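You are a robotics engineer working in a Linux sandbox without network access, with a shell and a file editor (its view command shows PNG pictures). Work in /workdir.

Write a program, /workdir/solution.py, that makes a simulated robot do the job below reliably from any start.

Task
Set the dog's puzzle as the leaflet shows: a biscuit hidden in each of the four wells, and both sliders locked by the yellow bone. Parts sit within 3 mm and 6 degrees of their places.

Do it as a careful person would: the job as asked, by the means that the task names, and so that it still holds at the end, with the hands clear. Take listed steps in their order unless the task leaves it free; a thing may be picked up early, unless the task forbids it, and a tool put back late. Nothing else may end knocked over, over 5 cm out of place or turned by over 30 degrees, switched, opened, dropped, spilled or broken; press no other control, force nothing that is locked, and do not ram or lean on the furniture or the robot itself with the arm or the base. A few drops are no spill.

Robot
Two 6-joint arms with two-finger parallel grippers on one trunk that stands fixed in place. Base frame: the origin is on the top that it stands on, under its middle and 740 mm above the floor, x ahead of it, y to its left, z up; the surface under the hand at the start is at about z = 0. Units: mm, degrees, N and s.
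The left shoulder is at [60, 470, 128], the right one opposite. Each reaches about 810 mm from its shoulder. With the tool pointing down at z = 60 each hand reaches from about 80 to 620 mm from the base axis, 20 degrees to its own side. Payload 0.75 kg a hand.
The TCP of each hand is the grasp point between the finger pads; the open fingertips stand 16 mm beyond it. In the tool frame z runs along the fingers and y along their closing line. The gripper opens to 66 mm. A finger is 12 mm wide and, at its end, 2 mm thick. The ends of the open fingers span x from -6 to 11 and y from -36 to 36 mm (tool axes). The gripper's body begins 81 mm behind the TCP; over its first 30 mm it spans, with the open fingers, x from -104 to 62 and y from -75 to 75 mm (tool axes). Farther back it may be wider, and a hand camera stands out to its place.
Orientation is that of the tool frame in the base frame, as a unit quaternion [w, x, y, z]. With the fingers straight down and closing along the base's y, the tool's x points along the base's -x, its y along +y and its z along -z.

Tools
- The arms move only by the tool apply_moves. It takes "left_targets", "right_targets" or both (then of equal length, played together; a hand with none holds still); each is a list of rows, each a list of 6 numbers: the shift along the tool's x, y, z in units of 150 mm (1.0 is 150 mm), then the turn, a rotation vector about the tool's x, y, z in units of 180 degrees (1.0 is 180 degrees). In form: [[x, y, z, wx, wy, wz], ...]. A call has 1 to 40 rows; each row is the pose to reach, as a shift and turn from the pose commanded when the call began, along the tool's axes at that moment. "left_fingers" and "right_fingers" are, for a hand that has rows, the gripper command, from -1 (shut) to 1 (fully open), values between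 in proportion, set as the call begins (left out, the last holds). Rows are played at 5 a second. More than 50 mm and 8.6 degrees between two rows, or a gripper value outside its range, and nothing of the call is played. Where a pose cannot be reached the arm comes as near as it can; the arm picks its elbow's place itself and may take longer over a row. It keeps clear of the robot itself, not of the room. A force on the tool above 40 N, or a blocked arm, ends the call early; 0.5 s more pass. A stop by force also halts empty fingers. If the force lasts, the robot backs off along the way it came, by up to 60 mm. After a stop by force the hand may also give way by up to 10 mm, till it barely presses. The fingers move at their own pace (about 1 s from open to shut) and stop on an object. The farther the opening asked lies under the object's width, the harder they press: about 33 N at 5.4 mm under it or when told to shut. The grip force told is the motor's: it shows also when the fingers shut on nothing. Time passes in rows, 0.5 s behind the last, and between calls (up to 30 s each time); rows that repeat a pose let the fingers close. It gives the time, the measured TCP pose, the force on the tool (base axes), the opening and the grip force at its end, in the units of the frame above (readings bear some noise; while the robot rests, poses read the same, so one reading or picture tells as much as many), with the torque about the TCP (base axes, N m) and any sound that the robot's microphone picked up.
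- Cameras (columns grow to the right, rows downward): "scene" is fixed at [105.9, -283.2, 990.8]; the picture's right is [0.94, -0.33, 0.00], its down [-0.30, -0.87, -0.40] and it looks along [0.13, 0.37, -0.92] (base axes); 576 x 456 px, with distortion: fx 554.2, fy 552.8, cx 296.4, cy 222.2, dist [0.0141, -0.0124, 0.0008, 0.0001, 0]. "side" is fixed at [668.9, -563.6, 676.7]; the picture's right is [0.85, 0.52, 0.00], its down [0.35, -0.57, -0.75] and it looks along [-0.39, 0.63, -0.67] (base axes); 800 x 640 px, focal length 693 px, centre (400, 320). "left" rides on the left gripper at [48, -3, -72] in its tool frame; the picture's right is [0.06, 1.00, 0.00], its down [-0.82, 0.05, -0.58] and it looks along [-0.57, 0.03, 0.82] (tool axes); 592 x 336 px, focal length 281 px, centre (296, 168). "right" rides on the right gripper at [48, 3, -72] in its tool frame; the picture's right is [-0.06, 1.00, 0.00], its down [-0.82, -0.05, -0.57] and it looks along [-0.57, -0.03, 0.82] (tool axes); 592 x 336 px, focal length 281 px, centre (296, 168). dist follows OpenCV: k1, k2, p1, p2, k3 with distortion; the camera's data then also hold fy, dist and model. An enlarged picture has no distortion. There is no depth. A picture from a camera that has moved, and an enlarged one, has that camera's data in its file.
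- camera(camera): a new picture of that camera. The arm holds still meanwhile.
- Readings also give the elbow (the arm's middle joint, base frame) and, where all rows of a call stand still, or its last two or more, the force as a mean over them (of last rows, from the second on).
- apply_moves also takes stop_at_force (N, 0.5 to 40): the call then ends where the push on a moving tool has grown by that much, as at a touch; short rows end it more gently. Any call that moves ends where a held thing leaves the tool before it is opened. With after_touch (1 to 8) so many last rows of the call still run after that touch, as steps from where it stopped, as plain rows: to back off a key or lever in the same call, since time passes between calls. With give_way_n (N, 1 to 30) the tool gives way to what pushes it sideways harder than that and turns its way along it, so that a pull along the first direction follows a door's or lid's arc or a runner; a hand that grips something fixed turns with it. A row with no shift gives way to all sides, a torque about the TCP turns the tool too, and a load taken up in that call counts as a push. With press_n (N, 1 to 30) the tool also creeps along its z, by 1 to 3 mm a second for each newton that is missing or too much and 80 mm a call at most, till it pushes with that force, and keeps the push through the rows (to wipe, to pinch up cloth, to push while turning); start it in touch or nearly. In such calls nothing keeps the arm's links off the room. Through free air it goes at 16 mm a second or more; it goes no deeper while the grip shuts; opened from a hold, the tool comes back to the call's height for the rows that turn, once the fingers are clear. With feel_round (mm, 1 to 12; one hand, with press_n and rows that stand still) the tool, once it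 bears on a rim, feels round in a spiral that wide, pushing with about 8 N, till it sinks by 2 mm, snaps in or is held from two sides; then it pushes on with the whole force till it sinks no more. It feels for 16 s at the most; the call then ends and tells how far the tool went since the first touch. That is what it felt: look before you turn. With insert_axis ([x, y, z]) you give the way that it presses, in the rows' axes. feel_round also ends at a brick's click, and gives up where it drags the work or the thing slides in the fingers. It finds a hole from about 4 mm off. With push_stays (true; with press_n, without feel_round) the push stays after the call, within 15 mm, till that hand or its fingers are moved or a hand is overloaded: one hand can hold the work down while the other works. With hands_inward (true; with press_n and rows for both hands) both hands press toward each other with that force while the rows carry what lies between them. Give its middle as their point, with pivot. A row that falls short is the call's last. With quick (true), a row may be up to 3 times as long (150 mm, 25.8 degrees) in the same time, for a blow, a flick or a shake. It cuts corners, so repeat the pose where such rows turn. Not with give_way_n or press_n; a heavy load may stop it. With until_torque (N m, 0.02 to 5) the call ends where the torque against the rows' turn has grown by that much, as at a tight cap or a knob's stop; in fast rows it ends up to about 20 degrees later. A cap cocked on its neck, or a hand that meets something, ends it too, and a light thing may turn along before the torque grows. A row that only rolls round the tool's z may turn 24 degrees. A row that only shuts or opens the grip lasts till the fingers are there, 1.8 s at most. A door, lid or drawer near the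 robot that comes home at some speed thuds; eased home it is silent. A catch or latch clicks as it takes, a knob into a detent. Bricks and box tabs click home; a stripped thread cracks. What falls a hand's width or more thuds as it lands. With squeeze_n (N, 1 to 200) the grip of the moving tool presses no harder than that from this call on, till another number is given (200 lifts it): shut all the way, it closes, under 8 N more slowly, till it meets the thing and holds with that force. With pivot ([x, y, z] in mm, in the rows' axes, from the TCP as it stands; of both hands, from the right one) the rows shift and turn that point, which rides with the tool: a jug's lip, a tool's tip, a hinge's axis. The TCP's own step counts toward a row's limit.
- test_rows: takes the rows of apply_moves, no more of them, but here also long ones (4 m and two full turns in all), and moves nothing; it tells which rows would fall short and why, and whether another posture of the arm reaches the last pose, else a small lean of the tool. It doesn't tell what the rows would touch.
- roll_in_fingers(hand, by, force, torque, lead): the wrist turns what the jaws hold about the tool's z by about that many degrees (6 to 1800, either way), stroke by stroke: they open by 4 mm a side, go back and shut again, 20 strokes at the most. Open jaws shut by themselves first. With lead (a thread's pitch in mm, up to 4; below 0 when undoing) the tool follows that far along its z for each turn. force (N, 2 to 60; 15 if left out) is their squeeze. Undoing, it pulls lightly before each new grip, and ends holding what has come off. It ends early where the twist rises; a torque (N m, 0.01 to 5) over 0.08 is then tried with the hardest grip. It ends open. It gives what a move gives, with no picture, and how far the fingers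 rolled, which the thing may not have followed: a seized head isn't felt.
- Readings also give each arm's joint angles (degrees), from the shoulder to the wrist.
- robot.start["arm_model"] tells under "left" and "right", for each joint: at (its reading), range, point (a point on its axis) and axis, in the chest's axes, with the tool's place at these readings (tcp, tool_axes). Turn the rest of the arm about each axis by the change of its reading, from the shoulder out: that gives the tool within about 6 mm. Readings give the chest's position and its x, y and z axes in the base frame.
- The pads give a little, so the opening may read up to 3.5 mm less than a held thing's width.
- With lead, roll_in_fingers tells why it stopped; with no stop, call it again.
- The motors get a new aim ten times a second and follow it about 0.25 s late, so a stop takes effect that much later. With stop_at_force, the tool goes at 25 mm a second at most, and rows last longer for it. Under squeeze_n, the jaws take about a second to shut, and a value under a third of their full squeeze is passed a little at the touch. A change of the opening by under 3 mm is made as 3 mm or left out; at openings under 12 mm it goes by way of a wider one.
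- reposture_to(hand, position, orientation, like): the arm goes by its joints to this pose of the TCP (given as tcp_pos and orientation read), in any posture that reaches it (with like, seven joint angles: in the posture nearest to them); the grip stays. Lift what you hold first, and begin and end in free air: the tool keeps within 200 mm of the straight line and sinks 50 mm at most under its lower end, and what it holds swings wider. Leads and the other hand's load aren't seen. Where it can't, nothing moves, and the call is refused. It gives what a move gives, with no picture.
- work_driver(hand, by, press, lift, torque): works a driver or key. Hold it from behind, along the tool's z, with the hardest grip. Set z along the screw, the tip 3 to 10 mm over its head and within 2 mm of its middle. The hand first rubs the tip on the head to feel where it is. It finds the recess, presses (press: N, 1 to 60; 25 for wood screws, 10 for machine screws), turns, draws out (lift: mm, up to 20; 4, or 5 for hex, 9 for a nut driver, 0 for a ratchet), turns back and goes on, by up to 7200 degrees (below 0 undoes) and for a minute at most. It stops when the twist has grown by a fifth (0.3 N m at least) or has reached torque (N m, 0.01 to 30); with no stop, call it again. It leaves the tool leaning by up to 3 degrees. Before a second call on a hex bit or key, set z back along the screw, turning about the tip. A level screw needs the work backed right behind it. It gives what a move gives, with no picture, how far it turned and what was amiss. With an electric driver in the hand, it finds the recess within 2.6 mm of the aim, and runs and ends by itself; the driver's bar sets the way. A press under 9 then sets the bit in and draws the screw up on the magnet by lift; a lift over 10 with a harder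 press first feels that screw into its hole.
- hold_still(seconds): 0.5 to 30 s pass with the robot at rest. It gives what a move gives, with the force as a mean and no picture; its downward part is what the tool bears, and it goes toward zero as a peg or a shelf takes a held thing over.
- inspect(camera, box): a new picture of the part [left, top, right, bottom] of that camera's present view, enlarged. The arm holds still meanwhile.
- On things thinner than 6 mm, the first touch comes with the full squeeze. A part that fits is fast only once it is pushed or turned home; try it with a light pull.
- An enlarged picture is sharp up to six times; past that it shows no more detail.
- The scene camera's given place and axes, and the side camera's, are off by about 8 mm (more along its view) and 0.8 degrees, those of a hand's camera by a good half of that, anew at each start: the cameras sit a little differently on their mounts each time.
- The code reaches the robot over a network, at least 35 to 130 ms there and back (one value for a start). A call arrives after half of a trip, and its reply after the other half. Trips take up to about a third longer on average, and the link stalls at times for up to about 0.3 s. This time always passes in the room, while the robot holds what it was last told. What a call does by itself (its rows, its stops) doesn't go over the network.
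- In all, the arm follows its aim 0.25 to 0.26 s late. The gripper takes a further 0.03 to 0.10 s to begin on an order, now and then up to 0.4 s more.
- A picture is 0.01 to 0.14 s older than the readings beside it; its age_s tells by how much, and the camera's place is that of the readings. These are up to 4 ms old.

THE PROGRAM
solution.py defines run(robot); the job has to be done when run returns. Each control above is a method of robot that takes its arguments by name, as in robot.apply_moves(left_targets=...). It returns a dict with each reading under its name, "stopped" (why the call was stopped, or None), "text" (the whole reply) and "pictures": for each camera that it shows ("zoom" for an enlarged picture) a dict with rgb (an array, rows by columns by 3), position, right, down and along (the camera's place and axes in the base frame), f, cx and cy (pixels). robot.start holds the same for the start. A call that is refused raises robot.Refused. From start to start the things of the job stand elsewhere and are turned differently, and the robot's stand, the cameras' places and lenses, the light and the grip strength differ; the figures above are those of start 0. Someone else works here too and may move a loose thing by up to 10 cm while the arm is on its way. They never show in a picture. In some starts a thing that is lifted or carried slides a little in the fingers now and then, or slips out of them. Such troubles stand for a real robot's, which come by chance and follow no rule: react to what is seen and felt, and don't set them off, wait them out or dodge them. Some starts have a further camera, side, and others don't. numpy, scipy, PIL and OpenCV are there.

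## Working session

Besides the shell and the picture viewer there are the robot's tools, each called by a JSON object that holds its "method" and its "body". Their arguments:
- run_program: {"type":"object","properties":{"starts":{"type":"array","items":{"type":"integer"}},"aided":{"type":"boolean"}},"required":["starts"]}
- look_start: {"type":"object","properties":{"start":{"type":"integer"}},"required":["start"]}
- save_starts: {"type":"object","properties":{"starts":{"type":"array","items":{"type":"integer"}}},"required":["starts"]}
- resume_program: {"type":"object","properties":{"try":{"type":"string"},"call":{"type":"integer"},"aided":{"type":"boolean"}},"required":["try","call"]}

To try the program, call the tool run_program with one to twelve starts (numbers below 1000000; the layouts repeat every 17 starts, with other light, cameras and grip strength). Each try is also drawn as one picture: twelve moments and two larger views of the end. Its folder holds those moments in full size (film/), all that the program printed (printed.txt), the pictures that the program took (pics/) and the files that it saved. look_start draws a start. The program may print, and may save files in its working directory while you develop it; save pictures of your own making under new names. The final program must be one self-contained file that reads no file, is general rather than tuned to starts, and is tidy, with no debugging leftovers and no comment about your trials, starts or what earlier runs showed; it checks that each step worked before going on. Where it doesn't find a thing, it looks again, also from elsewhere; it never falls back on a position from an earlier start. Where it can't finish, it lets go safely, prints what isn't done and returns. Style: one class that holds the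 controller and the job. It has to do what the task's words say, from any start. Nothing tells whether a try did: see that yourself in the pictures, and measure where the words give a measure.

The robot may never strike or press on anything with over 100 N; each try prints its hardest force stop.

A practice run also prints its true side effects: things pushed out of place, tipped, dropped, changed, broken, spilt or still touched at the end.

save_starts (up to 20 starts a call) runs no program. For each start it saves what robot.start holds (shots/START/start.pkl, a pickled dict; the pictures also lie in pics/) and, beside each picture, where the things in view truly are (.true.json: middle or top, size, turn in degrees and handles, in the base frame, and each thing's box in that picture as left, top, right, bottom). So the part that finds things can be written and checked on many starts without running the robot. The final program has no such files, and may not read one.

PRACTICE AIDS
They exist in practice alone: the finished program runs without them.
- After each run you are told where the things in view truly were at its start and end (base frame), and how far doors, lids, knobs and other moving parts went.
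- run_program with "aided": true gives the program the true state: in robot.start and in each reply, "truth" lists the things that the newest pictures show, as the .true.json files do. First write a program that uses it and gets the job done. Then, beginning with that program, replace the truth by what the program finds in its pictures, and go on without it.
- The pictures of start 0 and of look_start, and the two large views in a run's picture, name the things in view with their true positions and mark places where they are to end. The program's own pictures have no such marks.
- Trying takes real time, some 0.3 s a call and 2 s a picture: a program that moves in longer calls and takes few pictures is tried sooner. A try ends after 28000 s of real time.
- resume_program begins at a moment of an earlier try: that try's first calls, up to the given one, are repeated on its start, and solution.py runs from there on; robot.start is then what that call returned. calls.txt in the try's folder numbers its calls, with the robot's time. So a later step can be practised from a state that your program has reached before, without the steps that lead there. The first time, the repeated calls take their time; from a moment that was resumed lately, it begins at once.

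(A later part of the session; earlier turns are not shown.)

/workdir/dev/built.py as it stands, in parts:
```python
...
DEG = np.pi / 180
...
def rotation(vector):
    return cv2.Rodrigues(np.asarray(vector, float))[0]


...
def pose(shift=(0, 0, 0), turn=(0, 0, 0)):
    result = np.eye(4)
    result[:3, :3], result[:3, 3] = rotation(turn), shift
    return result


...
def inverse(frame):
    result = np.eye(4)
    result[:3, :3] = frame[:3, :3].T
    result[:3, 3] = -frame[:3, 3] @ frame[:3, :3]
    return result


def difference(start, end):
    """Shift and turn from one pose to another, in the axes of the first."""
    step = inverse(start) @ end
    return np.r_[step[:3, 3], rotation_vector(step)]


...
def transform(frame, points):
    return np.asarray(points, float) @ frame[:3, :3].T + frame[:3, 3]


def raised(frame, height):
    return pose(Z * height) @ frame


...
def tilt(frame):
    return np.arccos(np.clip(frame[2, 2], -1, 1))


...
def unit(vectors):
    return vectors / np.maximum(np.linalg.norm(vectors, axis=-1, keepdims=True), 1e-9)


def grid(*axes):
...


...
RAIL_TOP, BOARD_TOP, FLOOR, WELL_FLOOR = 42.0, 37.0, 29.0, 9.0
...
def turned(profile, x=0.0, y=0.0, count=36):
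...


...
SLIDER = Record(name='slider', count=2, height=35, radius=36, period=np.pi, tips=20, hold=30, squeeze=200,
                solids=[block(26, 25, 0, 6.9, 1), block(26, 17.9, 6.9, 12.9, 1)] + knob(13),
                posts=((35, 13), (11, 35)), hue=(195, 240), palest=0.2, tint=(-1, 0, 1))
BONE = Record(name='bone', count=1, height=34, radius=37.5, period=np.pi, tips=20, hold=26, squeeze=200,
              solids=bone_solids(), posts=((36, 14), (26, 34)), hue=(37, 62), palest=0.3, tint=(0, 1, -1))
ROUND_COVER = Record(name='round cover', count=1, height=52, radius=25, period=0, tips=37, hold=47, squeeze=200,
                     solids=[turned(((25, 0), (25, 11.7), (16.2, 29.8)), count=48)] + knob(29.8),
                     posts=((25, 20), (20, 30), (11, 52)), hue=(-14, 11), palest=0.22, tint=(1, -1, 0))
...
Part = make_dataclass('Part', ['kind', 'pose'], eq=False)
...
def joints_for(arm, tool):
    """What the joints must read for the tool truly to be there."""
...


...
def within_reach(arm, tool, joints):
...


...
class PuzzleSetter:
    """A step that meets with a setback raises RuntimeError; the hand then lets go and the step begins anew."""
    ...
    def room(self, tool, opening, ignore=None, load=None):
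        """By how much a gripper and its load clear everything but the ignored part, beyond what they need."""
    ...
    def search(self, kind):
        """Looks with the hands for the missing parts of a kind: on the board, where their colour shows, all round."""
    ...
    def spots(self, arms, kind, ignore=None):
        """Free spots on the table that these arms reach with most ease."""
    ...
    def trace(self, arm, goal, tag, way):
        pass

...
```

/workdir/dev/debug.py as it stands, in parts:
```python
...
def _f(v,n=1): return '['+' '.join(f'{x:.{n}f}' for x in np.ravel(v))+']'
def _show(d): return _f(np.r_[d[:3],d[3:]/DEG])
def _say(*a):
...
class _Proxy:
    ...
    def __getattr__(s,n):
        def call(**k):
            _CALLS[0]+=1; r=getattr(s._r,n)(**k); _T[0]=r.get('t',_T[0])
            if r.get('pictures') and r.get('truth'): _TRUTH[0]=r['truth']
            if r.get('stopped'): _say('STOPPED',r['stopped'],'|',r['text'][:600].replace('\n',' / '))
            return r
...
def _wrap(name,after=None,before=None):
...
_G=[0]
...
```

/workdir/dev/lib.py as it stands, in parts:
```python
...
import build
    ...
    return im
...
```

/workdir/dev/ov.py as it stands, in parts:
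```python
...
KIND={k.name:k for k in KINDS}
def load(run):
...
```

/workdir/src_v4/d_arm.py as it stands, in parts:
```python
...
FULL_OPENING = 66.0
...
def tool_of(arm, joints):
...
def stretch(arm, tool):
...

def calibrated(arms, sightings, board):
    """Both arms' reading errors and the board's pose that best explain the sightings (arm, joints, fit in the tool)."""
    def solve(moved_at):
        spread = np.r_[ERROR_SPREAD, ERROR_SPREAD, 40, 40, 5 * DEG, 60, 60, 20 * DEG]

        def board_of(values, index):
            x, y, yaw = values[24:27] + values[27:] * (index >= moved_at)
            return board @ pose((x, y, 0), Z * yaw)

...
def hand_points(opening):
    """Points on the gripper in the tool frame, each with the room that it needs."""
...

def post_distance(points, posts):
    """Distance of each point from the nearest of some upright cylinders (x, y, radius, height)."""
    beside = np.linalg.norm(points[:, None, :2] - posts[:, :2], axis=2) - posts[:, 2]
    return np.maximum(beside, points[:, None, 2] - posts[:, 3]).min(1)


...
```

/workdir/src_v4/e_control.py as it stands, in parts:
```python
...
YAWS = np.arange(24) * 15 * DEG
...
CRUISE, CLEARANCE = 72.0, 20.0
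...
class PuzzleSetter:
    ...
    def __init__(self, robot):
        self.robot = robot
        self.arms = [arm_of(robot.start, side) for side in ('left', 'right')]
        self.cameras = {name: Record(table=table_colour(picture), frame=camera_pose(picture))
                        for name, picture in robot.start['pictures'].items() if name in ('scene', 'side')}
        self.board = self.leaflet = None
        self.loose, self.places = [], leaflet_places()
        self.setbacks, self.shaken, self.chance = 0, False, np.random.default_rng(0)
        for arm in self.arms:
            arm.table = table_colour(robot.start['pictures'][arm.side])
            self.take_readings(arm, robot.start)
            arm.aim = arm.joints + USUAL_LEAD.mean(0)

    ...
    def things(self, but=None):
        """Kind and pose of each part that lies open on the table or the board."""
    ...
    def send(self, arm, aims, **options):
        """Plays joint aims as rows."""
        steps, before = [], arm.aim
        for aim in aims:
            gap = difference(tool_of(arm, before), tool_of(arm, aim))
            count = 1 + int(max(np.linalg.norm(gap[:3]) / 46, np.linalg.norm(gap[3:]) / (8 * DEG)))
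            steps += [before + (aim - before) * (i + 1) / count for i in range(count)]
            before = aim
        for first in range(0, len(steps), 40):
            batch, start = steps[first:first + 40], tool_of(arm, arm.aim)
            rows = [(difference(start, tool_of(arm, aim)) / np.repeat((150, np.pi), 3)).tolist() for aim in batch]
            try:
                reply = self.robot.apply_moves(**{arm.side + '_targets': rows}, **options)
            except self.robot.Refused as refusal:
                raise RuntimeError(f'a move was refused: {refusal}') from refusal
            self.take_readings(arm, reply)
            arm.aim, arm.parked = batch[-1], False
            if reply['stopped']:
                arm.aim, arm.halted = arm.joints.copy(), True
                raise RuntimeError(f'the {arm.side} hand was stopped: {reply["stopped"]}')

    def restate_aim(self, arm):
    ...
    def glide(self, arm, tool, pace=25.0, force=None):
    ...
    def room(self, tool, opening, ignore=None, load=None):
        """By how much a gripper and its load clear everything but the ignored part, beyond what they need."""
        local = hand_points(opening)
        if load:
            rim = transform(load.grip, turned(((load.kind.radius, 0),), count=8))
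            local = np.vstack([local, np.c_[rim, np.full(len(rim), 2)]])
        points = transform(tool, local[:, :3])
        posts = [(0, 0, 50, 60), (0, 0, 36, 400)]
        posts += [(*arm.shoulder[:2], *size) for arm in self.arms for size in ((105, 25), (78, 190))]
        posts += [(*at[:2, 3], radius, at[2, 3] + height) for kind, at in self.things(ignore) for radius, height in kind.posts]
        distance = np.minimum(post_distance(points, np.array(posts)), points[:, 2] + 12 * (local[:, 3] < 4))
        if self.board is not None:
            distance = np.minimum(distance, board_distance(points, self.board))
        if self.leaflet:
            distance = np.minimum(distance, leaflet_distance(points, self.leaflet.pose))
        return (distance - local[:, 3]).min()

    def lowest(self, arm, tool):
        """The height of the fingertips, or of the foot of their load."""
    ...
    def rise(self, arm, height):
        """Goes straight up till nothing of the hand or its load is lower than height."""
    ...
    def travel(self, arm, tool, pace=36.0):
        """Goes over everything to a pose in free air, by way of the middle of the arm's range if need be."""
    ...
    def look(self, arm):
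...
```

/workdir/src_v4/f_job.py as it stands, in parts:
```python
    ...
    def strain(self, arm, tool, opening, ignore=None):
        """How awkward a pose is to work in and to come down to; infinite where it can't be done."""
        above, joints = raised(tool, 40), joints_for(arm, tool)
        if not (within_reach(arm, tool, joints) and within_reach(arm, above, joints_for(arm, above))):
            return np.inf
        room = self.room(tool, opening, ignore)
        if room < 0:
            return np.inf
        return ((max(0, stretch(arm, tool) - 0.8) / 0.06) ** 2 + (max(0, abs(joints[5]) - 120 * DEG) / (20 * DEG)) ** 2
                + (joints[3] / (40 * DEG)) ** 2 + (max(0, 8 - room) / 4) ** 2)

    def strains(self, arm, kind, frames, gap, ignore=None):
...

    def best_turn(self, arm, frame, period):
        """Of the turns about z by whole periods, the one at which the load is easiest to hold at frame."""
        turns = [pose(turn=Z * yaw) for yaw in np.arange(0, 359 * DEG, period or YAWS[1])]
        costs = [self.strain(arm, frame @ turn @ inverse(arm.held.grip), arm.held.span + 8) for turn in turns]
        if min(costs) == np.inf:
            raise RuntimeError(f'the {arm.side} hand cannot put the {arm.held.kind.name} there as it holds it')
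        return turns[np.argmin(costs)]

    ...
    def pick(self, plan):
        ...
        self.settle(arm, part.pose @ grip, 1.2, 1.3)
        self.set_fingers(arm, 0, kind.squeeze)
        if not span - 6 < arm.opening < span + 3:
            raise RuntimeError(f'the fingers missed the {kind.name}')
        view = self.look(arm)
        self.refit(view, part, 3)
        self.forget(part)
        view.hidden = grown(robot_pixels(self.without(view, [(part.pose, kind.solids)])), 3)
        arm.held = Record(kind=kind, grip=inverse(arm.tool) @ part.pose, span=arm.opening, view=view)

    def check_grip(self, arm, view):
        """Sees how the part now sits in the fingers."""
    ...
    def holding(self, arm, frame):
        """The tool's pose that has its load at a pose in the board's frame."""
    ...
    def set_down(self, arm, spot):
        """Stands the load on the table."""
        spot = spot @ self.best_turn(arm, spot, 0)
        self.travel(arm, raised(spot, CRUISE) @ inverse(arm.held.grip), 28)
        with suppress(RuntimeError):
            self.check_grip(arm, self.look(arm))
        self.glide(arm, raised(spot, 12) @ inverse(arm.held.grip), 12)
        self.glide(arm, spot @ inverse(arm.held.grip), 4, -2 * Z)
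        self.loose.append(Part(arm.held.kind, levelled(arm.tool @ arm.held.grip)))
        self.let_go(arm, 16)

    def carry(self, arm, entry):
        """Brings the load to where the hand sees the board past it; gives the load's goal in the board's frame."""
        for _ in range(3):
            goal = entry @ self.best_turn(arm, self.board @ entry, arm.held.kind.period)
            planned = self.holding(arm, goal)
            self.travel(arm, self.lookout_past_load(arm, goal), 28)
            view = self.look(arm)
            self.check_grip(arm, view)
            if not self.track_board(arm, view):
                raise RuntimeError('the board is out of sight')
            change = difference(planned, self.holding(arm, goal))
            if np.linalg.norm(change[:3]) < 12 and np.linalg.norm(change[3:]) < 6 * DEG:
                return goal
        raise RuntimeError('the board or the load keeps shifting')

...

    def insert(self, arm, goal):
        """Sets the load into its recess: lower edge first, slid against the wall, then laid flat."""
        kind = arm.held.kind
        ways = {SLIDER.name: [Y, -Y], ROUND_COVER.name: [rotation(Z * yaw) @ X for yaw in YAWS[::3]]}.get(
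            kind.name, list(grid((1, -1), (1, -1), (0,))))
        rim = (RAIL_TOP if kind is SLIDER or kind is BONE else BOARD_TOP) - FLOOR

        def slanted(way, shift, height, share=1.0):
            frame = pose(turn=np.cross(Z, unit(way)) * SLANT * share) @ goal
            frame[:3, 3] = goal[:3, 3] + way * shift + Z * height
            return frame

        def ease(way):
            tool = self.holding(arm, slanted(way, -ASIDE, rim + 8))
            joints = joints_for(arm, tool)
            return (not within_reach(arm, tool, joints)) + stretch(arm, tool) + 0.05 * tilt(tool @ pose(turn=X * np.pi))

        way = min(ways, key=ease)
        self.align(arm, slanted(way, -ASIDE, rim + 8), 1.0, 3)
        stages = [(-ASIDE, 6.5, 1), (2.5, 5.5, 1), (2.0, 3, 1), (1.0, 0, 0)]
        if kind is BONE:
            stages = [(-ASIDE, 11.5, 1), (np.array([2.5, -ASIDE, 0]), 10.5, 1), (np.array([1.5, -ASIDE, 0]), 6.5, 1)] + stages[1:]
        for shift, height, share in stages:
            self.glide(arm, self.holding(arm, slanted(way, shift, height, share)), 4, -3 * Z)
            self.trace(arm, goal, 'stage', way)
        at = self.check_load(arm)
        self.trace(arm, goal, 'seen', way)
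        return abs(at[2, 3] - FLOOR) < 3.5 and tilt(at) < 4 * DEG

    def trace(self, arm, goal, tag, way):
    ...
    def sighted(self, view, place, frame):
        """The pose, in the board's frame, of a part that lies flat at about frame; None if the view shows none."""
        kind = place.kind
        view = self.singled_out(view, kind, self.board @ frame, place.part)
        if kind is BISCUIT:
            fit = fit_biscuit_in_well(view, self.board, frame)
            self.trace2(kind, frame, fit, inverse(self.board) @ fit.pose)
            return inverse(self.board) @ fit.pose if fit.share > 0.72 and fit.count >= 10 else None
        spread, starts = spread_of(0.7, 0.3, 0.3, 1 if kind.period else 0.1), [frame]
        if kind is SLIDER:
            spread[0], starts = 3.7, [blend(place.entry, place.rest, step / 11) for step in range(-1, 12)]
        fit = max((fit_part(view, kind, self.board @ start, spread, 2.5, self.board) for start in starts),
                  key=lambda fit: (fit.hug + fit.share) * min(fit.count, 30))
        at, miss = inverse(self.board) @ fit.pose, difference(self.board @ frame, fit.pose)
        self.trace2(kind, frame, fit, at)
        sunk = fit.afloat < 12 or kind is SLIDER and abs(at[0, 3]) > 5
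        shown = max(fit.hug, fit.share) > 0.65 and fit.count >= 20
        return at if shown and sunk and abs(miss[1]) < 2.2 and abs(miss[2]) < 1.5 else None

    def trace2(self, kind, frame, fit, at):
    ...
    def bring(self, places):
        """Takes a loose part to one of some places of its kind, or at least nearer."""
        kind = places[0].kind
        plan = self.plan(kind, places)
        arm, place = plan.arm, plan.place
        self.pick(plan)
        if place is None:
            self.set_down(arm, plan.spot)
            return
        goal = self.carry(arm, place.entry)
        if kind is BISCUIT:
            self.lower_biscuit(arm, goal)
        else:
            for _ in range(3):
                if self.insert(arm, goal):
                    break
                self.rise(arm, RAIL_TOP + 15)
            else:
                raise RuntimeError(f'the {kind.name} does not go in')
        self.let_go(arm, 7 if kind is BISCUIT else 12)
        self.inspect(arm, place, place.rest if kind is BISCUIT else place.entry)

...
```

```bash
cd /workdir/dev && cat > t_ins.py <<'E'
import glob,re,numpy as np,sys
np.set_printoptions(precision=1,suppress=True,linewidth=200,sign=' ',floatmode='fixed')
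rows={}
for d in sorted(sum((glob.glob(f'/workdir/runs/{r}_start*') for r in sys.argv[1:]),[])):
    st=[]
    for l in open(d+'/trace.txt'):
        if 'PLAN' in l: kind=l.split('PLAN')[1].split()[0]; lean=int(re.search(r'lean (-?\d+)',l).group(1))
        if 'stage at' in l or 'seen at' in l:
            v=[np.array(x.split(),float) for x in re.findall(r'\[([^\]]*)\]',l)]
            st.append(v)
            if 'seen at' in l:
                way=v[2]; e=st[0][0][:2]+4.5*way[:2]
                ok=abs(v[0][2])<3.5 and np.hypot(*v[1][:2])<4
                rows.setdefault(kind,[]).append([lean,*e,st[0][0][2],st[1][0][0],st[-2][0][2],ok])
                if not ok or np.hypot(*e)>2.2: print(d[-11:],kind,lean,'drift',e,'z1',st[0][0][2],'seen',v[0],v[1],'OK' if ok else 'FAIL')
                st=[]
for k,r in rows.items():
    r=np.array(r); print(k,len(r),'fail',int((r[:,-1]==0).sum()),'leans',dict(zip(*np.unique(r[:,0],return_counts=True))),'drift sd',r[:,1:3].std(0),'z1',r[:,3].mean().round(1),r[:,3].std().round(1))
E
python3 t_ins.py 014 015 016 020 2>&1 | sed 's/np.float64//g;s/np.int64//g'
```

```text
/014_start1 slider -20 drift [-0.8  3.3] z1 1.7 seen [-0.4  0.8  0.2] [ 1.2 -0.5 -0.1] OK
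/014_start1 slider 20 drift [-2.3 -3.9] z1 2.3 seen [-3.2  0.1 -0.2] [ 1.5  0.1 -0.4] OK
/014_start1 bone 10 drift [-2.1  1.7] z1 12.0 seen [-1.1  0.9 -0.2] [ 0.3 -0.1 -0.0] OK
014_start10 slider 0 drift [ 0.9 -2.8] z1 2.8 seen [ 0.4 -0.4  0.0] [ 0.4 -0.7  0.6] OK
014_start10 slider 10 drift [-2.8 -3.6] z1 3.1 seen [-1.9 -0.9  0.4] [ 0.0  0.2  0.1] OK
014_start10 bone 0 drift [ 2.3 -0.2] z1 9.5 seen [ 1.2 -0.1  0.7] [ 2.6 -0.2  0.1] OK
014_start10 round 10 drift [ 2.5 -2.3] z1 4.7 seen [ 1.8 -0.3  0.7] [ 0.6  0.5  0.2] OK
014_start11 slider 10 drift [ 1.4  2.6] z1 4.0 seen [ 0.6  0.2 -0.0] [-0.2 -0.2 -0.4] OK
014_start11 bone 10 drift [ 2.8  2.3] z1 5.3 seen [ 0.0  0.0  0.8] [ 0.0 -0.5 -0.3] OK
014_start11 round 20 drift [ 4.3  1.1] z1 1.9 seen [ 1.1 -0.5  0.9] [ 0.2  1.0  0.2] OK
014_start12 slider 20 drift [ 2.3 -3.1] z1 4.1 seen [ 3.1 -0.4  0.2] [-0.2 -0.4 -0.4] OK
014_start12 slider 20 drift [ 2.5  3.2] z1 2.2 seen [ 2.1  0.0 -0.7] [-0.4  0.3 -0.4] OK
014_start12 bone -20 drift [ 1.6  3.6] z1 10.0 seen [ 1.0  0.9  0.1] [ 0.3 -0.6 -0.2] OK
014_start12 square 20 drift [ 3.6 -4.2] z1 3.2 seen [ 1.3 -1.2  1.2] [ 0.1 -0.8  0.1] OK
014_start13 slider 0 drift [ 2.2 -1.9] z1 4.0 seen [ 2.2 -0.9 -0.4] [ 0.1 -0.7 -0.0] OK
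014_start13 slider 30 drift [ 1.8 -2.2] z1 4.9 seen [ 0.8  0.3 -0.2] [ 1.0 -0.4 -0.2] OK
014_start13 bone 0 drift [ 2.6 -2.1] z1 8.8 seen [ 1.1 -1.1  0.3] [-0.3  0.0  0.0] OK
014_start13 round 10 drift [ 3.2 -3.4] z1 1.7 seen [-0.6 -0.4 -0.6] [-0.3  0.2  0.2] OK
014_start13 square 30 drift [ 2.8 -1.5] z1 5.1 seen [-1.7 -0.1  1.9] [ 0.9  6.9 -0.1] FAIL
014_start13 square 30 drift [ 4.2 -3.8] z1 2.8 seen [ 0.6 -0.6  0.5] [ 0.9  0.2  0.3] OK
014_start14 slider 0 drift [ 1.0 -3.8] z1 1.9 seen [ 1.0  0.1 -0.8] [ 0.0 -0.1  0.1] OK
014_start14 slider 10 drift [-1.5  1.6] z1 2.6 seen [-0.2 -2.5  6.6] [-4.1 -4.5  0.1] FAIL
014_start14 slider 10 drift [-0.3 -0.1] z1 5.9 seen [-2.4  0.0  2.3] [ 4.2 -0.6 -0.5] FAIL
014_start14 slider 10 drift [-0.8  2.9] z1 7.4 seen [ 1.3 -0.2  2.1] [ 0.0 -0.7  0.1] OK
014_start14 bone 10 drift [-3.9  3.5] z1 5.9 seen [ 1.3  0.9 -0.9] [-0.1 -0.2  0.2] OK
014_start14 round 0 drift [-2.4 -0.6] z1 4.4 seen [-1.4  0.1 -0.5] [ 0.0 -0.5  0.0] OK
014_start14 square 0 drift [ 2.2 -0.5] z1 7.0 seen [ 0.7 -0.6 -0.4] [ 0.2  0.7 -0.2] OK
014_start15 slider 0 drift [-0.8  4.3] z1 2.2 seen [-4.4 -0.7 -2.7] [-2.0 -0.4  0.4] OK
014_start15 slider 10 drift [ 2.4 -3.0] z1 5.2 seen [ 1.2 -1.6  2.1] [ 0.2 -0.7  0.0] OK
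014_start16 slider -20 drift [-0.9 -2.6] z1 4.9 seen [ 0.1 -0.5  0.5] [-0.1  0.6 -0.0] OK
014_start16 bone 0 drift [-3.2  2.5] z1 9.3 seen [-1.2  0.6 -0.2] [-0.4  0.1  0.3] OK
014_start16 round 0 drift [-2.8  0.3] z1 4.6 seen [-1.0 -0.3 -0.0] [-0.4 -0.2  0.0] OK
014_start16 square 0 drift [-3.1 -3.1] z1 6.6 seen [-0.5 -0.3  0.1] [ 0.6 -0.7 -0.1] OK
/014_start2 slider 10 drift [ 1.7 -4.2] z1 1.2 seen [ 0.1 -0.4 -1.6] [-0.2  0.5 -0.8] OK
/014_start2 slider 20 drift [ 0.6  4.1] z1 2.5 seen [ 0.3  0.5 -0.2] [-0.2  0.1  0.4] OK
/014_start2 bone -10 drift [ 3.6 -2.8] z1 6.0 seen [ 0.4 -1.6 -1.4] [-0.2 -0.2 -0.1] OK
/014_start2 round 10 drift [ 2.8  2.8] z1 1.6 seen [-0.0  1.0  0.8] [-0.9  1.0  0.1] OK
/014_start7 slider 20 drift [ 2.3 -3.9] z1 2.4 seen [ 1.6 -1.2  0.4] [ 0.1 -0.7 -0.9] OK
/014_start7 bone 10 drift [ 1.0  3.4] z1 12.2 seen [ 0.2  0.4  0.3] [ 0.2  0.0 -0.2] OK
/014_start7 round 0 drift [ 2.6  3.2] z1 2.4 seen [-0.1  0.5  0.8] [ 0.5  0.5  0.1] OK
/014_start8 slider 10 drift [-2.2  2.0] z1 4.6 seen [-3.2  0.4 -0.7] [ 0.0  0.3  0.7] OK
/014_start8 bone 0 drift [-3.0 -4.1] z1 8.7 seen [-1.3 -0.8  0.3] [ 0.2  0.0  0.2] OK
/014_start8 round 20 drift [ 0.5 -3.0] z1 3.8 seen [-0.3 -1.0  0.4] [-0.5 -0.1 -0.1] OK
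/014_start8 square 10 drift [-2.2  2.4] z1 5.6 seen [-0.8  0.5  0.8] [-0.1  0.4 -0.2] OK
/014_start9 slider 0 drift [ 0.1 -2.2] z1 4.3 seen [-0.4  0.1 -1.0] [ 0.6 -0.0  0.1] OK
/014_start9 slider 30 drift [ 4.1 -1.0] z1 2.9 seen [-0.3 -2.6 -0.6] [-3.3  1.8 -0.4] OK
/014_start9 bone 0 drift [ 2.5 -1.8] z1 9.8 seen [-0.4 -0.4  0.3] [ 0.2  0.6 -0.0] OK
/014_start9 round 20 drift [ 4.0 -1.8] z1 2.1 seen [ 1.5 -1.0  0.7] [-0.3 -0.3  0.3] OK
/014_start9 square 0 drift [ 3.4 -2.8] z1 4.8 seen [ 2.7  0.4 -2.4] [-0.0 -0.7 -0.3] OK
015_start15 slider 0 drift [-1.6  3.5] z1 1.9 seen [-2.0  0.4 -0.5] [ 0.1  0.3 -0.0] OK
015_start15 slider 10 drift [ 0.7 -2.0] z1 8.2 seen [ 1.6 -9.0  4.1] [-10.3   0.8  -0.2] FAIL
015_start15 slider 10 drift [ 1.8 -2.4] z1 2.8 seen [ 2.1 -1.6  0.6] [-0.0  0.1 -0.0] OK
015_start15 bone 0 drift [-2.5 -0.3] z1 8.8 seen [-1.3  0.9  0.0] [ 0.2 -0.0 -0.2] OK
015_start15 round 0 drift [-1.4  2.0] z1 4.4 seen [-0.5  1.0 -0.5] [-0.2 -0.2  0.4] OK
015_start15 square 20 drift [ 1.4  0.8] z1 6.3 seen [ 0.3  1.8  2.6] [ 7.8 -0.6  0.7] FAIL
015_start15 square 20 drift [ 1.0 -2.9] z1 7.5 seen [ 0.1  1.3  2.3] [ 7.6  0.8  0.6] FAIL
015_start17 slider 20 drift [ 1.0 -3.8] z1 1.6 seen [ 1.1 -0.1 -0.9] [-0.4 -0.2  0.1] OK
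015_start17 bone 20 drift [ 2.5 -0.5] z1 7.8 seen [ 0.2 -0.4 -0.6] [ 0.2 -0.5 -0.1] OK
015_start17 round 30 drift [ 1.8 -3.4] z1 1.8 seen [ 1.1 -1.3  0.9] [-0.7 -0.1 -0.0] OK
015_start17 square 30 drift [-1.9 -2.8] z1 6.9 seen [-0.7 -0.3  0.6] [-0.2  0.3  0.2] OK
015_start18 slider -20 drift [ 0.9  3.4] z1 0.8 seen [ 0.5  0.3  0.1] [ 1.1 -0.5 -0.7] OK
015_start18 slider 20 drift [-2.5 -2.9] z1 3.9 seen [-2.7  1.3  0.1] [ 0.8  0.5  0.1] OK
015_start18 round 0 drift [-0.9  4.1] z1 3.1 seen [-1.4  1.1 -0.5] [ 0.4  0.8  0.1] OK
015_start19 slider 10 drift [ 2.1 -3.0] z1 2.4 seen [ 1.4  0.1 -1.1] [ 1.0  0.6  0.1] OK
015_start19 slider 20 drift [ 1.4  3.3] z1 2.7 seen [ 2.2  1.0  0.2] [-0.1  0.5  0.5] OK
015_start19 bone -10 drift [ 2.9 -3.6] z1 5.2 seen [ 1.1 -1.0  0.7] [-0.1 -0.0 -0.1] OK
015_start19 square 10 drift [ 1.6  3.9] z1 6.5 seen [ 0.9  2.8  1.6] [ 0.3 -0.2 -0.3] OK
015_start20 slider 10 drift [-0.6  3.6] z1 1.9 seen [ 2.0  0.7 -0.3] [ 0.1 -0.1 -0.3] OK
015_start20 round 0 drift [-1.6  3.6] z1 3.0 seen [ 0.4  0.5  0.9] [-0.7  0.6 -0.7] OK
015_start20 square 10 drift [ 1.4 -2.2] z1 7.6 seen [ 0.8  0.6 -0.3] [ 0.4 -0.0  0.2] OK
015_start21 slider 0 drift [-0.5  3.7] z1 2.3 seen [ 1.8  0.5 -0.4] [ 0.1  0.2  0.0] OK
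015_start21 slider 20 drift [ 1.7 -3.9] z1 2.5 seen [ 2.0  0.1 -0.8] [-0.0 -0.3 -0.7] OK
015_start21 bone 0 drift [ 2.1  1.9] z1 8.3 seen [ 0.6 -0.3 -0.7] [ 0.5  0.8  0.1] OK
015_start22 slider 20 drift [-1.8  3.8] z1 1.3 seen [-1.2 -0.0 -0.3] [ 0.1  0.0 -0.0] OK
015_start22 round 10 drift [-0.8  4.8] z1 3.4 seen [-1.3  1.0  0.9] [-0.8 -0.4  0.2] OK
015_start22 square 0 drift [ 1.8 -1.5] z1 6.6 seen [ 0.6 -0.2 -0.2] [-0.3  0.2  0.2] OK
015_start23 slider 20 drift [-0.2  3.7] z1 2.2 seen [ 0.4  0.4  0.4] [-0.2  0.0  0.3] OK
015_start23 bone 0 drift [ 1.9  1.4] z1 15.4 seen [ 1.3  0.6 -0.7] [-0.5 -0.3  0.1] OK
015_start24 slider 10 drift [ 1.4  2.1] z1 1.8 seen [ 2.2 -0.1 -1.1] [-0.0 -0.0 -0.2] OK
015_start24 slider 20 drift [ 1.7 -3.8] z1 1.6 seen [ 2.1 -1.2  0.5] [-0.1  0.2 -0.2] OK
015_start24 round 0 drift [ 2.8  0.1] z1 7.7 seen [-0.3  0.3  2.6] [-0.4 -0.0 -0.1] OK
015_start24 square 30 drift [-1.5 -1.4] z1 7.2 seen [-0.7  0.4  2.2] [ 1.4  4.1  0.3] FAIL
015_start25 round 20 drift [-1.7 -2.7] z1 2.7 seen [ 0.7 -1.4  0.8] [ 0.5  0.2  0.5] OK
015_start25 square 10 drift [-1.0  0.9] z1 5.3 seen [ 0.6 -0.5  1.4] [-4.4 -2.4 -0.8] FAIL
015_start26 slider 0 drift [-0.5 -3.6] z1 2.9 seen [-0.2  0.4 -1.5] [ 0.7  0.1  0.1] OK
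015_start26 slider 30 drift [ 3.3  3.2] z1 5.9 seen [-0.8  3.3  3.3] [ 0.8 -0.8  0.2] OK
015_start26 bone 0 drift [ 2.3 -2.7] z1 6.9 seen [ 0.7 -0.2 -0.1] [ 0.4  0.0 -0.1] OK
015_start26 round 20 drift [ 2.2 -2.5] z1 2.0 seen [ 0.5  0.2 -0.1] [-0.1 -0.5  0.5] OK
015_start27 slider 0 drift [ 1.8 -1.6] z1 4.4 seen [ 1.5 -1.8  0.5] [-4.1 -0.3  0.8] FAIL
015_start27 bone 0 drift [ 3.4 -0.5] z1 7.7 seen [-1.1 -0.3 -0.3] [ 0.2 -0.3 -0.5] OK
015_start27 round 10 drift [ 3.3  1.2] z1 4.6 seen [ 1.1 -0.5  0.8] [ 1.0  0.1  0.5] OK
016_start23 slider 0 drift [-1.7 -2.1] z1 3.9 seen [-1.3 -1.5 -0.8] [-1.0  0.5 -0.2] OK
016_start23 slider 20 drift [-0.5  2.2] z1 0.9 seen [ 0.4  1.2  1.1] [-0.2  0.0  0.7] OK
016_start23 bone 0 drift [-3.8 -0.1] z1 8.6 seen [-0.5  0.0 -0.3] [-0.2 -0.1 -0.0] OK
016_start23 round 0 drift [-1.8 -1.9] z1 2.1 seen [-0.3 -0.1  1.0] [-0.7 -0.8 -0.4] OK
016_start28 slider 0 drift [-1.1 -4.1] z1 2.6 seen [-1.0 -0.8 -0.1] [-0.2  0.0  0.4] OK
016_start28 round 20 drift [ 2.6 -0.2] z1 4.5 seen [ 1.4 -0.1  0.6] [-0.0  0.7  0.1] OK
016_start29 slider 20 drift [ 2.6 -3.6] z1 2.8 seen [ 3.1 -0.6  0.0] [-0.9 -0.9 -0.1] OK
016_start29 slider 20 drift [ 0.4  3.4] z1 2.1 seen [ 1.9  2.4  1.6] [ 0.4  0.2 -0.6] OK
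016_start29 bone -20 drift [ 1.3  3.5] z1 10.7 seen [ 0.0  1.0 -0.4] [ 0.5 -0.3 -0.2] OK
016_start29 round 20 drift [ 2.0  3.2] z1 3.2 seen [ 0.3  1.1  1.3] [-0.3  1.0  0.3] OK
016_start30 bone 0 drift [ 2.5 -1.9] z1 11.2 seen [ 1.1 -1.1  0.6] [-1.0  0.6 -0.4] OK
016_start30 round 10 drift [ 0.8 -3.4] z1 2.5 seen [ 0.9 -0.4  0.9] [-0.2  0.8  0.4] OK
016_start30 square 30 drift [ 0.6 -1.8] z1 5.5 seen [ 5.5  4.6  8.1] [ 1.9 -4.7 -1.4] FAIL
016_start31 slider 0 drift [ 2.3 -1.9] z1 3.4 seen [ 2.3 -0.6  0.8] [ 1.4 -0.3  0.0] OK
016_start31 round 0 drift [-2.4 -0.8] z1 4.5 seen [-1.1  0.7 -1.0] [ 0.2 -0.7  0.3] OK
016_start31 square 0 drift [ 2.9 -3.0] z1 7.1 seen [ 0.8 -0.4 -0.2] [ 0.3  0.4  0.1] OK
016_start32 slider 0 drift [-0.8  2.0] z1 5.1 seen [-0.7  0.3  0.7] [-2.8 -4.0  0.0] FAIL
016_start32 slider 10 drift [ 1.7 -2.9] z1 3.1 seen [ 2.7  0.3 -1.2] [ 0.1 -0.7 -0.4] OK
016_start32 bone 0 drift [-3.0  0.9] z1 7.6 seen [-0.8  1.2 -1.2] [ 1.6 -0.0  0.1] OK
016_start32 square 20 drift [ 1.1 -3.0] z1 7.2 seen [ 0.8  0.0  0.4] [ 0.3 -0.0 -0.5] OK
016_start33 bone 0 drift [-4.5  4.2] z1 7.9 seen [-0.2  1.0  0.2] [ 0.9 -0.0 -0.1] OK
016_start33 round 0 drift [-2.6 -0.1] z1 5.5 seen [ 0.1 -0.2  1.0] [ 0.1 -0.2 -0.1] OK
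016_start33 square 0 drift [-2.5 -1.1] z1 5.4 seen [-0.3 -0.7  1.1] [ 0.1  0.2 -0.3] OK
016_start34 slider 10 drift [-0.1 -3.4] z1 3.1 seen [ 0.7 -0.5  0.2] [-0.1 -0.0 -0.1] OK
016_start34 slider 20 drift [ 1.6 -2.7] z1 2.4 seen [ 1.2  1.0 -1.5] [ 0.2 -0.7 -0.2] OK
016_start34 bone 20 drift [ 2.8 -3.0] z1 6.1 seen [-0.2  0.1 -0.3] [ 0.1 -0.3 -0.8] OK
016_start34 round 30 drift [ 1.8 -1.8] z1 2.1 seen [ 1.5 -0.6  0.7] [ 0.5  0.5 -0.1] OK
016_start34 square 30 drift [-3.3 -3.2] z1 1.9 seen [ 3.6  3.4  0.0] [ 3.1 -3.4  3.0] FAIL
016_start35 slider -20 drift [ 0.2  3.8] z1 1.7 seen [ 0.1  0.3 -0.0] [ 0.8 -0.5 -0.3] OK
016_start35 slider 20 drift [-0.2 -2.4] z1 3.7 seen [-0.5  1.5  0.4] [ 0.7  0.5  0.2] OK
016_start35 round 0 drift [-0.7  2.4] z1 5.7 seen [-1.5  1.3 -0.3] [ 0.1  0.6 -0.0] OK
016_start36 slider 10 drift [ 1.3 -3.3] z1 1.6 seen [ 0.7  0.5 -1.5] [ 0.2  0.3  0.1] OK
016_start36 slider 20 drift [-1.7  1.5] z1 4.7 seen [ 0.2  0.6 -0.2] [ 0.1  0.1 -0.1] OK
016_start36 round 10 drift [ 1.9  1.6] z1 2.1 seen [ 0.6  1.4  0.8] [-0.5  0.6 -0.2] OK
016_start36 square 10 drift [ 0.1 -3.1] z1 7.9 seen [ 0.8  1.7  0.9] [-0.5 -0.1  0.0] OK
016_start37 slider 0 drift [ 1.3 -2.6] z1 3.5 seen [ 2.0 -0.3 -0.4] [ 0.8 -0.6  0.0] OK
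016_start37 slider 10 drift [-0.2  4.2] z1 1.3 seen [ 1.1  0.9  0.1] [-0.4 -0.1 -0.5] OK
016_start37 square 10 drift [-0.1  2.6] z1 7.4 seen [ 1.0 -0.4  0.1] [ 0.5 -0.2 -0.0] OK
016_start38 slider 0 drift [ 0.4  3.1] z1 1.6 seen [-0.4  0.2 -0.1] [-0.5 -0.4 -0.2] OK
016_start38 slider 20 drift [ 1.6 -4.1] z1 2.6 seen [ 1.9  0.2  0.0] [ 0.0 -0.2 -0.5] OK
016_start38 round 0 drift [ 2.1  2.3] z1 2.9 seen [-0.0  0.3 -0.1] [-1.2  0.1 -0.1] OK
016_start38 square 30 drift [ 2.0 -2.4] z1 4.6 seen [ 0.8 -0.2  1.0] [ 0.4  0.0  0.0] OK
020_start39 slider 20 drift [-1.8  3.2] z1 2.1 seen [-0.4  0.4 -0.2] [ 0.2 -0.2 -0.2] OK
020_start39 round 10 drift [-2.2  3.2] z1 2.5 seen [-0.9  1.1  0.4] [-0.9  0.0  0.1] OK
020_start39 square 0 drift [ 1.8 -2.1] z1 5.1 seen [ 2.6  1.4 -3.6] [-0.5  0.0  0.7] FAIL
020_start39 square 0 drift [ 2.5 -2.0] z1 4.0 seen [ 2.7  1.1 -2.9] [-0.4 -0.2  0.1] OK
020_start40 slider 0 drift [-1.5 -1.8] z1 4.2 seen [-1.6 -1.0 -1.1] [-0.5  0.2 -0.2] OK
020_start40 slider 20 drift [ 1.7  2.8] z1 1.6 seen [ 1.3  0.3 -0.3] [ 0.6 -0.0  0.5] OK
020_start40 round 0 drift [-2.5 -0.5] z1 6.1 seen [ 0.1 -0.2  0.4] [ 1.1 -0.1  0.3] OK
020_start41 slider 10 drift [ 1.5  3.0] z1 2.1 seen [ 1.4  0.1 -1.1] [ 0.0 -0.3 -0.1] OK
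020_start41 slider 20 drift [ 0.7 -3.6] z1 1.9 seen [ 1.1  0.1 -0.5] [-0.1 -0.0 -0.0] OK
020_start41 round 0 drift [ 2.0  2.1] z1 5.9 seen [ 0.3 -0.4  1.8] [-0.6  0.5 -0.1] OK
020_start41 square 30 drift [ 0.2 -2.6] z1 6.0 seen [ 0.9 -0.5  1.4] [ 0.0  0.1  0.3] OK
020_start42 slider 0 drift [-0.4 -3.5] z1 2.0 seen [-0.1 -0.1 -0.9] [ 0.0 -0.1 -0.0] OK
020_start42 round 20 drift [ 0.5 -2.4] z1 4.7 seen [-0.7 -1.2  1.0] [ 0.7 -0.4  0.4] OK
020_start43 slider 0 drift [ 0.8 -2.8] z1 3.6 seen [ 1.5  0.4 -1.2] [ 0.7 -0.1  0.3] OK
020_start43 slider 30 drift [ 1.9 -0.8] z1 6.5 seen [ 5.2  7.2  7.4] [10.3 -6.8 -0.3] FAIL
020_start43 slider 30 drift [ 3.1  1.2] z1 8.3 seen [ 5.7  7.4  7.4] [11.4 -7.1 -0.6] FAIL
020_start43 slider 30 drift [ 3.0 -2.1] z1 6.4 seen [ 5.0  4.8  6.5] [10.8 -7.7 -0.0] FAIL
020_start44 slider 10 drift [-1.7 -1.7] z1 4.5 seen [-1.1 -0.9 -0.3] [-0.6  0.0 -0.0] OK
020_start44 bone 0 drift [ 3.0  0.0] z1 11.8 seen [ 0.2  0.0  1.0] [ 2.5  0.2  0.3] OK
020_start46 slider 20 drift [ 2.6 -1.1] z1 4.0 seen [ 2.6 -0.7 -0.3] [-0.4 -0.8 -0.1] OK
020_start46 slider 20 drift [ 1.7  4.0] z1 0.9 seen [ 2.2  0.0 -0.6] [-0.2 -0.1 -0.7] OK
020_start46 bone -20 drift [ 2.1  5.2] z1 6.0 seen [ 0.3  0.2  0.9] [ 0.1  0.5 -0.4] OK
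020_start46 square 20 drift [ 2.6 -0.4] z1 5.9 seen [ 0.8 -0.1  0.3] [ 0.2 -0.7  0.3] OK
020_start47 slider 30 drift [ 1.8 -1.9] z1 4.3 seen [ 0.9 -0.2 -0.2] [ 0.5 -0.7  0.1] OK
020_start47 bone 0 drift [ 0.8 -2.7] z1 12.2 seen [ 1.4 -1.0  0.1] [-0.5 -0.4 -0.5] OK
020_start47 round 10 drift [ 3.4 -1.6] z1 3.0 seen [ 1.1 -0.2  0.6] [ 0.0  0.7 -0.1] OK
020_start47 square 30 drift [ 3.0 -0.7] z1 5.5 seen [-2.6  0.4  2.6] [ 1.0  8.5 -0.7] FAIL
020_start48 slider 10 drift [ 0.1  2.3] z1 3.1 seen [-3.2 -0.3  2.2] [-1.3  1.1 -1.0] OK
020_start48 bone 10 drift [-2.7  0.6] z1 7.3 seen [-0.2  0.9 -0.2] [-0.5  0.7  0.1] OK
020_start48 round 0 drift [-2.5  0.3] z1 1.7 seen [-1.4  0.2  0.0] [ 0.5  0.5 -0.2] OK
020_start48 square 0 drift [ 2.1 -3.7] z1 1.9 seen [ 0.9 -0.4 -0.2] [-0.2  0.2  0.2] OK
020_start49 slider 0 drift [-0.6  2.8] z1 3.9 seen [ 0.7  0.5 -0.3] [ 0.2 -0.4 -0.1] OK
020_start49 slider 10 drift [-0.0 -4.1] z1 1.6 seen [ 1.4  1.7 -0.0] [ 0.0  0.4 -0.9] OK
020_start49 bone 0 drift [-4.1  1.2] z1 8.2 seen [-1.3  1.0  0.1] [ 0.2  0.1 -0.1] OK
020_start49 round 0 drift [-2.8  3.4] z1 3.6 seen [-0.3 -0.7  1.4] [-0.4 -0.4  0.4] OK
020_start50 slider 0 drift [-2.2 -0.8] z1 5.0 seen [-1.1  0.6 -0.3] [ 1.7  0.3 -0.1] OK
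020_start50 bone 0 drift [-2.5  0.4] z1 11.0 seen [-0.9  1.3  0.4] [ 0.1 -0.6  0.0] OK
020_start50 square 0 drift [-1.9 -2.0] z1 6.2 seen [-0.3 -2.0 -1.1] [-0.1  0.4 -0.1] OK
slider 102 fail 8 leans {(-20.0): (5), (0.0): (34), (10.0): (28), (20.0): (27), (30.0): (8)} drift sd [ 1.5  2.7] z1 3.6 1.6
bone 45 fail 0 leans {(-20.0): (3), (-10.0): (3), (0.0): (23), (10.0): (14), (20.0): (2)} drift sd [ 2.3  2.1] z1 9.7 2.4
round 45 fail 0 leans {(0.0): (22), (10.0): (11), (20.0): (10), (30.0): (2)} drift sd [ 2.1  2.2] z1 4.1 1.8
square 50 fail 9 leans {(0.0): (12), (10.0): (9), (20.0): (10), (30.0): (19)} drift sd [ 1.8  1.7] z1 6.0 1.5
```

```bash
cd /workdir/dev && cat > t_down.py <<'E'
from ov import *
L,m=load('020_start43'); l=L[289]
class R: start=pickle.load(open(glob.glob('/workdir/shots/*/start.pkl')[0],'rb'))
s=PuzzleSetter(R); s.board=l['board']; s.loose=[Part(KIND[n],p) for n,p in l['loose']]
s.leaflet=Record(pose=pose((540,-35,0),Z*-76*DEG))
arm=s.arms[1]; g=l['held'][1]@pose((-3,-4.1,1.1),np.array([-9.9,6.9,-.5])*DEG); arm.held=Record(kind=SLIDER,grip=g,span=17.5)
print('lean',tilt(inverse(g)@pose(turn=X*np.pi))/DEG)
for spot in s.spots([arm],SLIDER):
    print(spot[:3,3])
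    for yaw in range(0,360,45):
        t=spot@pose(turn=Z*yaw*DEG)@inverse(g); j=joints_for(arm,t)
        print(' ',yaw,within_reach(arm,t,j),np.round(j/DEG),'room %.1f'%s.room(t,25.5))
    break
E
python3 t_down.py
```

```text
lean 63.995787719462086
[ 150.00 -100.00    0.00]
  0 True [ -89.00   13.00  151.00  148.00   50.00 -168.00] room -7.8
  45 True [ -54.00   16.00  144.00 -116.00   54.00  163.00] room -10.5
  90 True [-49.00  30.00 114.00 -64.00  77.00 146.00] room -10.0
  135 True [-58.00  46.00  80.00 -38.00 107.00 149.00] room -10.0
  180 False [-72.00  57.00  56.00 -11.00 129.00 171.00] room -7.0
  225 False [ -86.00   54.00   63.00   22.00  123.00 -155.00] room -20.7
  270 True [ -99.00   40.00   92.00   46.00   96.00 -141.00] room -73.0
  315 True [-105.00   24.00  126.00   78.00   67.00 -144.00] room -3.6
```

```bash
cd /workdir && python3 - <<'E'
import re
def sub(f,a,b):
    s=open(f).read(); assert s.count(a)==1,(f,a,s.count(a)); open(f,'w').write(s.replace(a,b))
C,J,A='src/e_control.py','src/f_job.py','src/d_arm.py'
sub(C,'''        steps, before = [], arm.aim
        for aim in aims:
            gap = difference(tool_of(arm, before), tool_of(arm, aim))
            count = 1 + int(max(np.linalg.norm(gap[:3]) / 46, np.linalg.norm(gap[3:]) / (8 * DEG)))
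            steps += [before + (aim - before) * (i + 1) / count for i in range(count)]
            before = aim
''','''        steps = [step for before, aim in zip([arm.aim] + aims, aims) for step in short_steps(arm, before, aim)]
''')
sub(C,'''            if reply['stopped']:
                arm.aim, arm.halted = arm.joints.copy(), True
                raise RuntimeError(f'the {arm.side} hand was stopped: {reply["stopped"]}')
''','''            if reply['stopped'] or 'out of reach' in reply['text']:
                arm.aim, arm.halted = arm.joints.copy(), True
                raise RuntimeError(f'the {arm.side} hand was stopped: {reply["stopped"] or "out of reach"}')
''')
sub(A,'''def calibrated(''','''def short_steps(arm, start, end):
    """Joint angles that lead to end in steps no longer than a row may be."""
    gap, middle = difference(tool_of(arm, start), tool_of(arm, end)), (start + end) / 2
    if np.linalg.norm(gap[:3]) < 48 and np.linalg.norm(gap[3:]) < 8.3 * DEG:
        return [end]
    return short_steps(arm, start, middle) + short_steps(arm, middle, end)


def calibrated(''')
sub(C,'''        self.board = self.leaflet = None
''','''        self.body = [(0, 0, 50, 60), (0, 0, 36, 400)]
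        self.body += [(*arm.shoulder[:2], *size) for arm in self.arms for size in ((105, 25), (78, 190))]
        self.board = self.leaflet = None
''')
sub(C,'''        posts = [(0, 0, 50, 60), (0, 0, 36, 400)]
        posts += [(*arm.shoulder[:2], *size) for arm in self.arms for size in ((105, 25), (78, 190))]
        posts += [(*at[:2, 3], radius, at[2, 3] + height) for kind, at in self.things(ignore) for radius, height in kind.posts]
        distance = np.minimum(post_distance(points, np.array(posts)), points[:, 2] + 12 * (local[:, 3] < 4))
''','''        posts = [(*at[:2, 3], radius, at[2, 3] + height) for kind, at in self.things(ignore) for radius, height in kind.posts]
        distance = np.minimum(post_distance(points, self.body + posts), points[:, 2] + 12 * (local[:, 3] < 4))
''')
sub(A,'''    beside = np.linalg.norm(points[:, None, :2] - posts[:, :2], axis=2) - posts[:, 2]
''','''    posts = np.array(posts)
    beside = np.linalg.norm(points[:, None, :2] - posts[:, :2], axis=2) - posts[:, 2]
''')
sub(J,"post_distance(points, np.array(posts))","post_distance(points, posts)")
sub(J,'''        return ((max(0, stretch(arm, tool) - 0.8) / 0.06) ** 2 + (max(0, abs(joints[5]) - 120 * DEG) / (20 * DEG)) ** 2
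                + (joints[3] / (40 * DEG)) ** 2 + (max(0, 8 - room) / 4) ** 2)
''','''        from_body = (post_distance(transform(tool, OPEN_HAND[:, :3]), self.body) - OPEN_HAND[:, 3]).min()
        excess = [(stretch(arm, tool) - 0.8) / 0.06, (abs(joints[5]) - 120 * DEG) / (20 * DEG),
                  abs(joints[3]) / (40 * DEG), (8 - room) / 4, (32 - from_body) / 5]
        return np.square(np.maximum(excess, 0)).sum()
''')
sub(A,'''def post_distance(''','''OPEN_HAND = hand_points(FULL_OPENING)


def post_distance(''')
sub(J,'''    def best_turn(self, arm, frame, period):
        """Of the turns about z by whole periods, the one at which the load is easiest to hold at frame."""
        turns = [pose(turn=Z * yaw) for yaw in np.arange(0, 359 * DEG, period or YAWS[1])]
        costs = [self.strain(arm, frame @ turn @ inverse(arm.held.grip), arm.held.span + 8) for turn in turns]
''','''    def best_turn(self, arm, frame, period, grip):
        """Of the turns about z by whole periods, the one at which the load is easiest to hold at frame."""
        turns = [pose(turn=Z * yaw) for yaw in np.arange(0, 359 * DEG, period or YAWS[1])]
        costs = [self.strain(arm, frame @ turn @ inverse(grip), arm.held.span + 8) for turn in turns]
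''')
sub(J,"arm.held = Record(kind=kind, grip=inverse(arm.tool) @ part.pose, span=arm.opening, view=view)","arm.held = Record(kind=kind, grip=inverse(arm.tool) @ part.pose, meant=inverse(grip), span=arm.opening, view=view)")
sub(J,'''        """Stands the load on the table."""
        spot = spot @ self.best_turn(arm, spot, 0)
        self.travel(arm, raised(spot, CRUISE) @ inverse(arm.held.grip), 28)
        with suppress(RuntimeError):
            self.check_grip(arm, self.look(arm))
        self.glide(arm, raised(spot, 12) @ inverse(arm.held.grip), 12)
        self.glide(arm, spot @ inverse(arm.held.grip), 4, -2 * Z)
''','''        """Lowers the load till it touches the table; one that has turned in the fingers rights itself there."""
        tool = spot @ self.best_turn(arm, spot, 0, arm.held.meant) @ inverse(arm.held.meant)
        self.travel(arm, raised(tool, CRUISE), 28)
        with suppress(RuntimeError):
            self.check_grip(arm, self.look(arm))
        tool = raised(tool, -self.lowest(arm, tool))
        self.glide(arm, raised(tool, 12), 12)
        self.glide(arm, tool, 4, -2 * Z)
''')
sub(J,"self.best_turn(arm, self.board @ entry, arm.held.kind.period)","self.best_turn(arm, self.board @ entry, arm.held.kind.period, arm.held.grip)")
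sub(J,'''    def insert(self, arm, goal):
        """Sets the load into its recess: lower edge first, slid against the wall, then laid flat."""
        kind = arm.held.kind
        ways = {SLIDER.name: [Y, -Y], ROUND_COVER.name: [rotation(Z * yaw) @ X for yaw in YAWS[::3]]}.get(
            kind.name, list(grid((1, -1), (1, -1), (0,))))
        rim = (RAIL_TOP if kind is SLIDER or kind is BONE else BOARD_TOP) - FLOOR
''','''    def insert(self, arm, goal):
        """Sets the load into its recess; a side that stays up on the rim goes in first the next time."""
        held, high = arm.held, 0 * Z
        for _ in range(4):
            at = self.slip_in(arm, goal, high)
            if at[2, 3] < FLOOR + 3.5 and tilt(at) < 4 * DEG:
                return
            high = -unit(at[:3, 2] * (1, 1, 0))
            self.rise(arm, RAIL_TOP + 15)
            if np.linalg.norm(difference(held.meant, held.grip)[3:]) > 18 * DEG or \\
                    self.strain(arm, self.holding(arm, goal), held.span + 8) == np.inf:
                break
        raise RuntimeError(f'the {held.kind.name} does not go in')

    def slip_in(self, arm, goal, first):
        """Puts in a low corner of the load, slides it to the walls and lays the load flat; gives where it then is."""
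        kind = arm.held.kind
        ways = turned(((1, 0),), count=8) if kind is ROUND_COVER else grid((1, -1), (1, -1), (0,))
        rim = (RAIL_TOP if kind is SLIDER or kind is BONE else BOARD_TOP) - FLOOR
''')
sub(J,'''            return (not within_reach(arm, tool, joints)) + stretch(arm, tool) + 0.05 * tilt(tool @ pose(turn=X * np.pi))
''','''            lean = np.pi - tilt(tool)
            return (not within_reach(arm, tool, joints)) + stretch(arm, tool) + 0.05 * lean - 0.2 * way @ first
''')
sub(J,"        if kind is BONE:\n            stages","        if kind is SLIDER or kind is BONE:\n            stages")
sub(J,"        return abs(at[2, 3] - FLOOR) < 3.5 and tilt(at) < 4 * DEG\n","        return at\n")
sub(J,'''            for _ in range(3):
                if self.insert(arm, goal):
                    break
                self.rise(arm, RAIL_TOP + 15)
            else:
                raise RuntimeError(f'the {kind.name} does not go in')
''','''            self.insert(arm, goal)
''')
D='dev/debug.py'
sub(D,"            if r.get('stopped'):","            if 'out of reach' in r.get('text',''): _say('NOTE SHORT',[v for q,v in r.items() if 'out of reach' in q])\n            if r.get('stopped'):")
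s=open('dev/t_ins.py').read().replace("if not ok or np.hypot(*e)>2.2:","if not ok:").replace("ok=abs(v[0][2])<3.5","ok=v[0][2]<3.5"); open('dev/t_ins.py','w').write(s)
E
cat >> dev/debug.py <<'E'
_wrap('restate_aim',lambda s,r,arm:_say('NOTE restated; lead',_f((arm.aim-arm.joints)/DEG),'moved',_show(difference(_G[0],arm.tool))),lambda s,arm:_G.__setitem__(0,arm.tool))
E
python3 build.py dev/debug.py
```

```text
1817 lines
```

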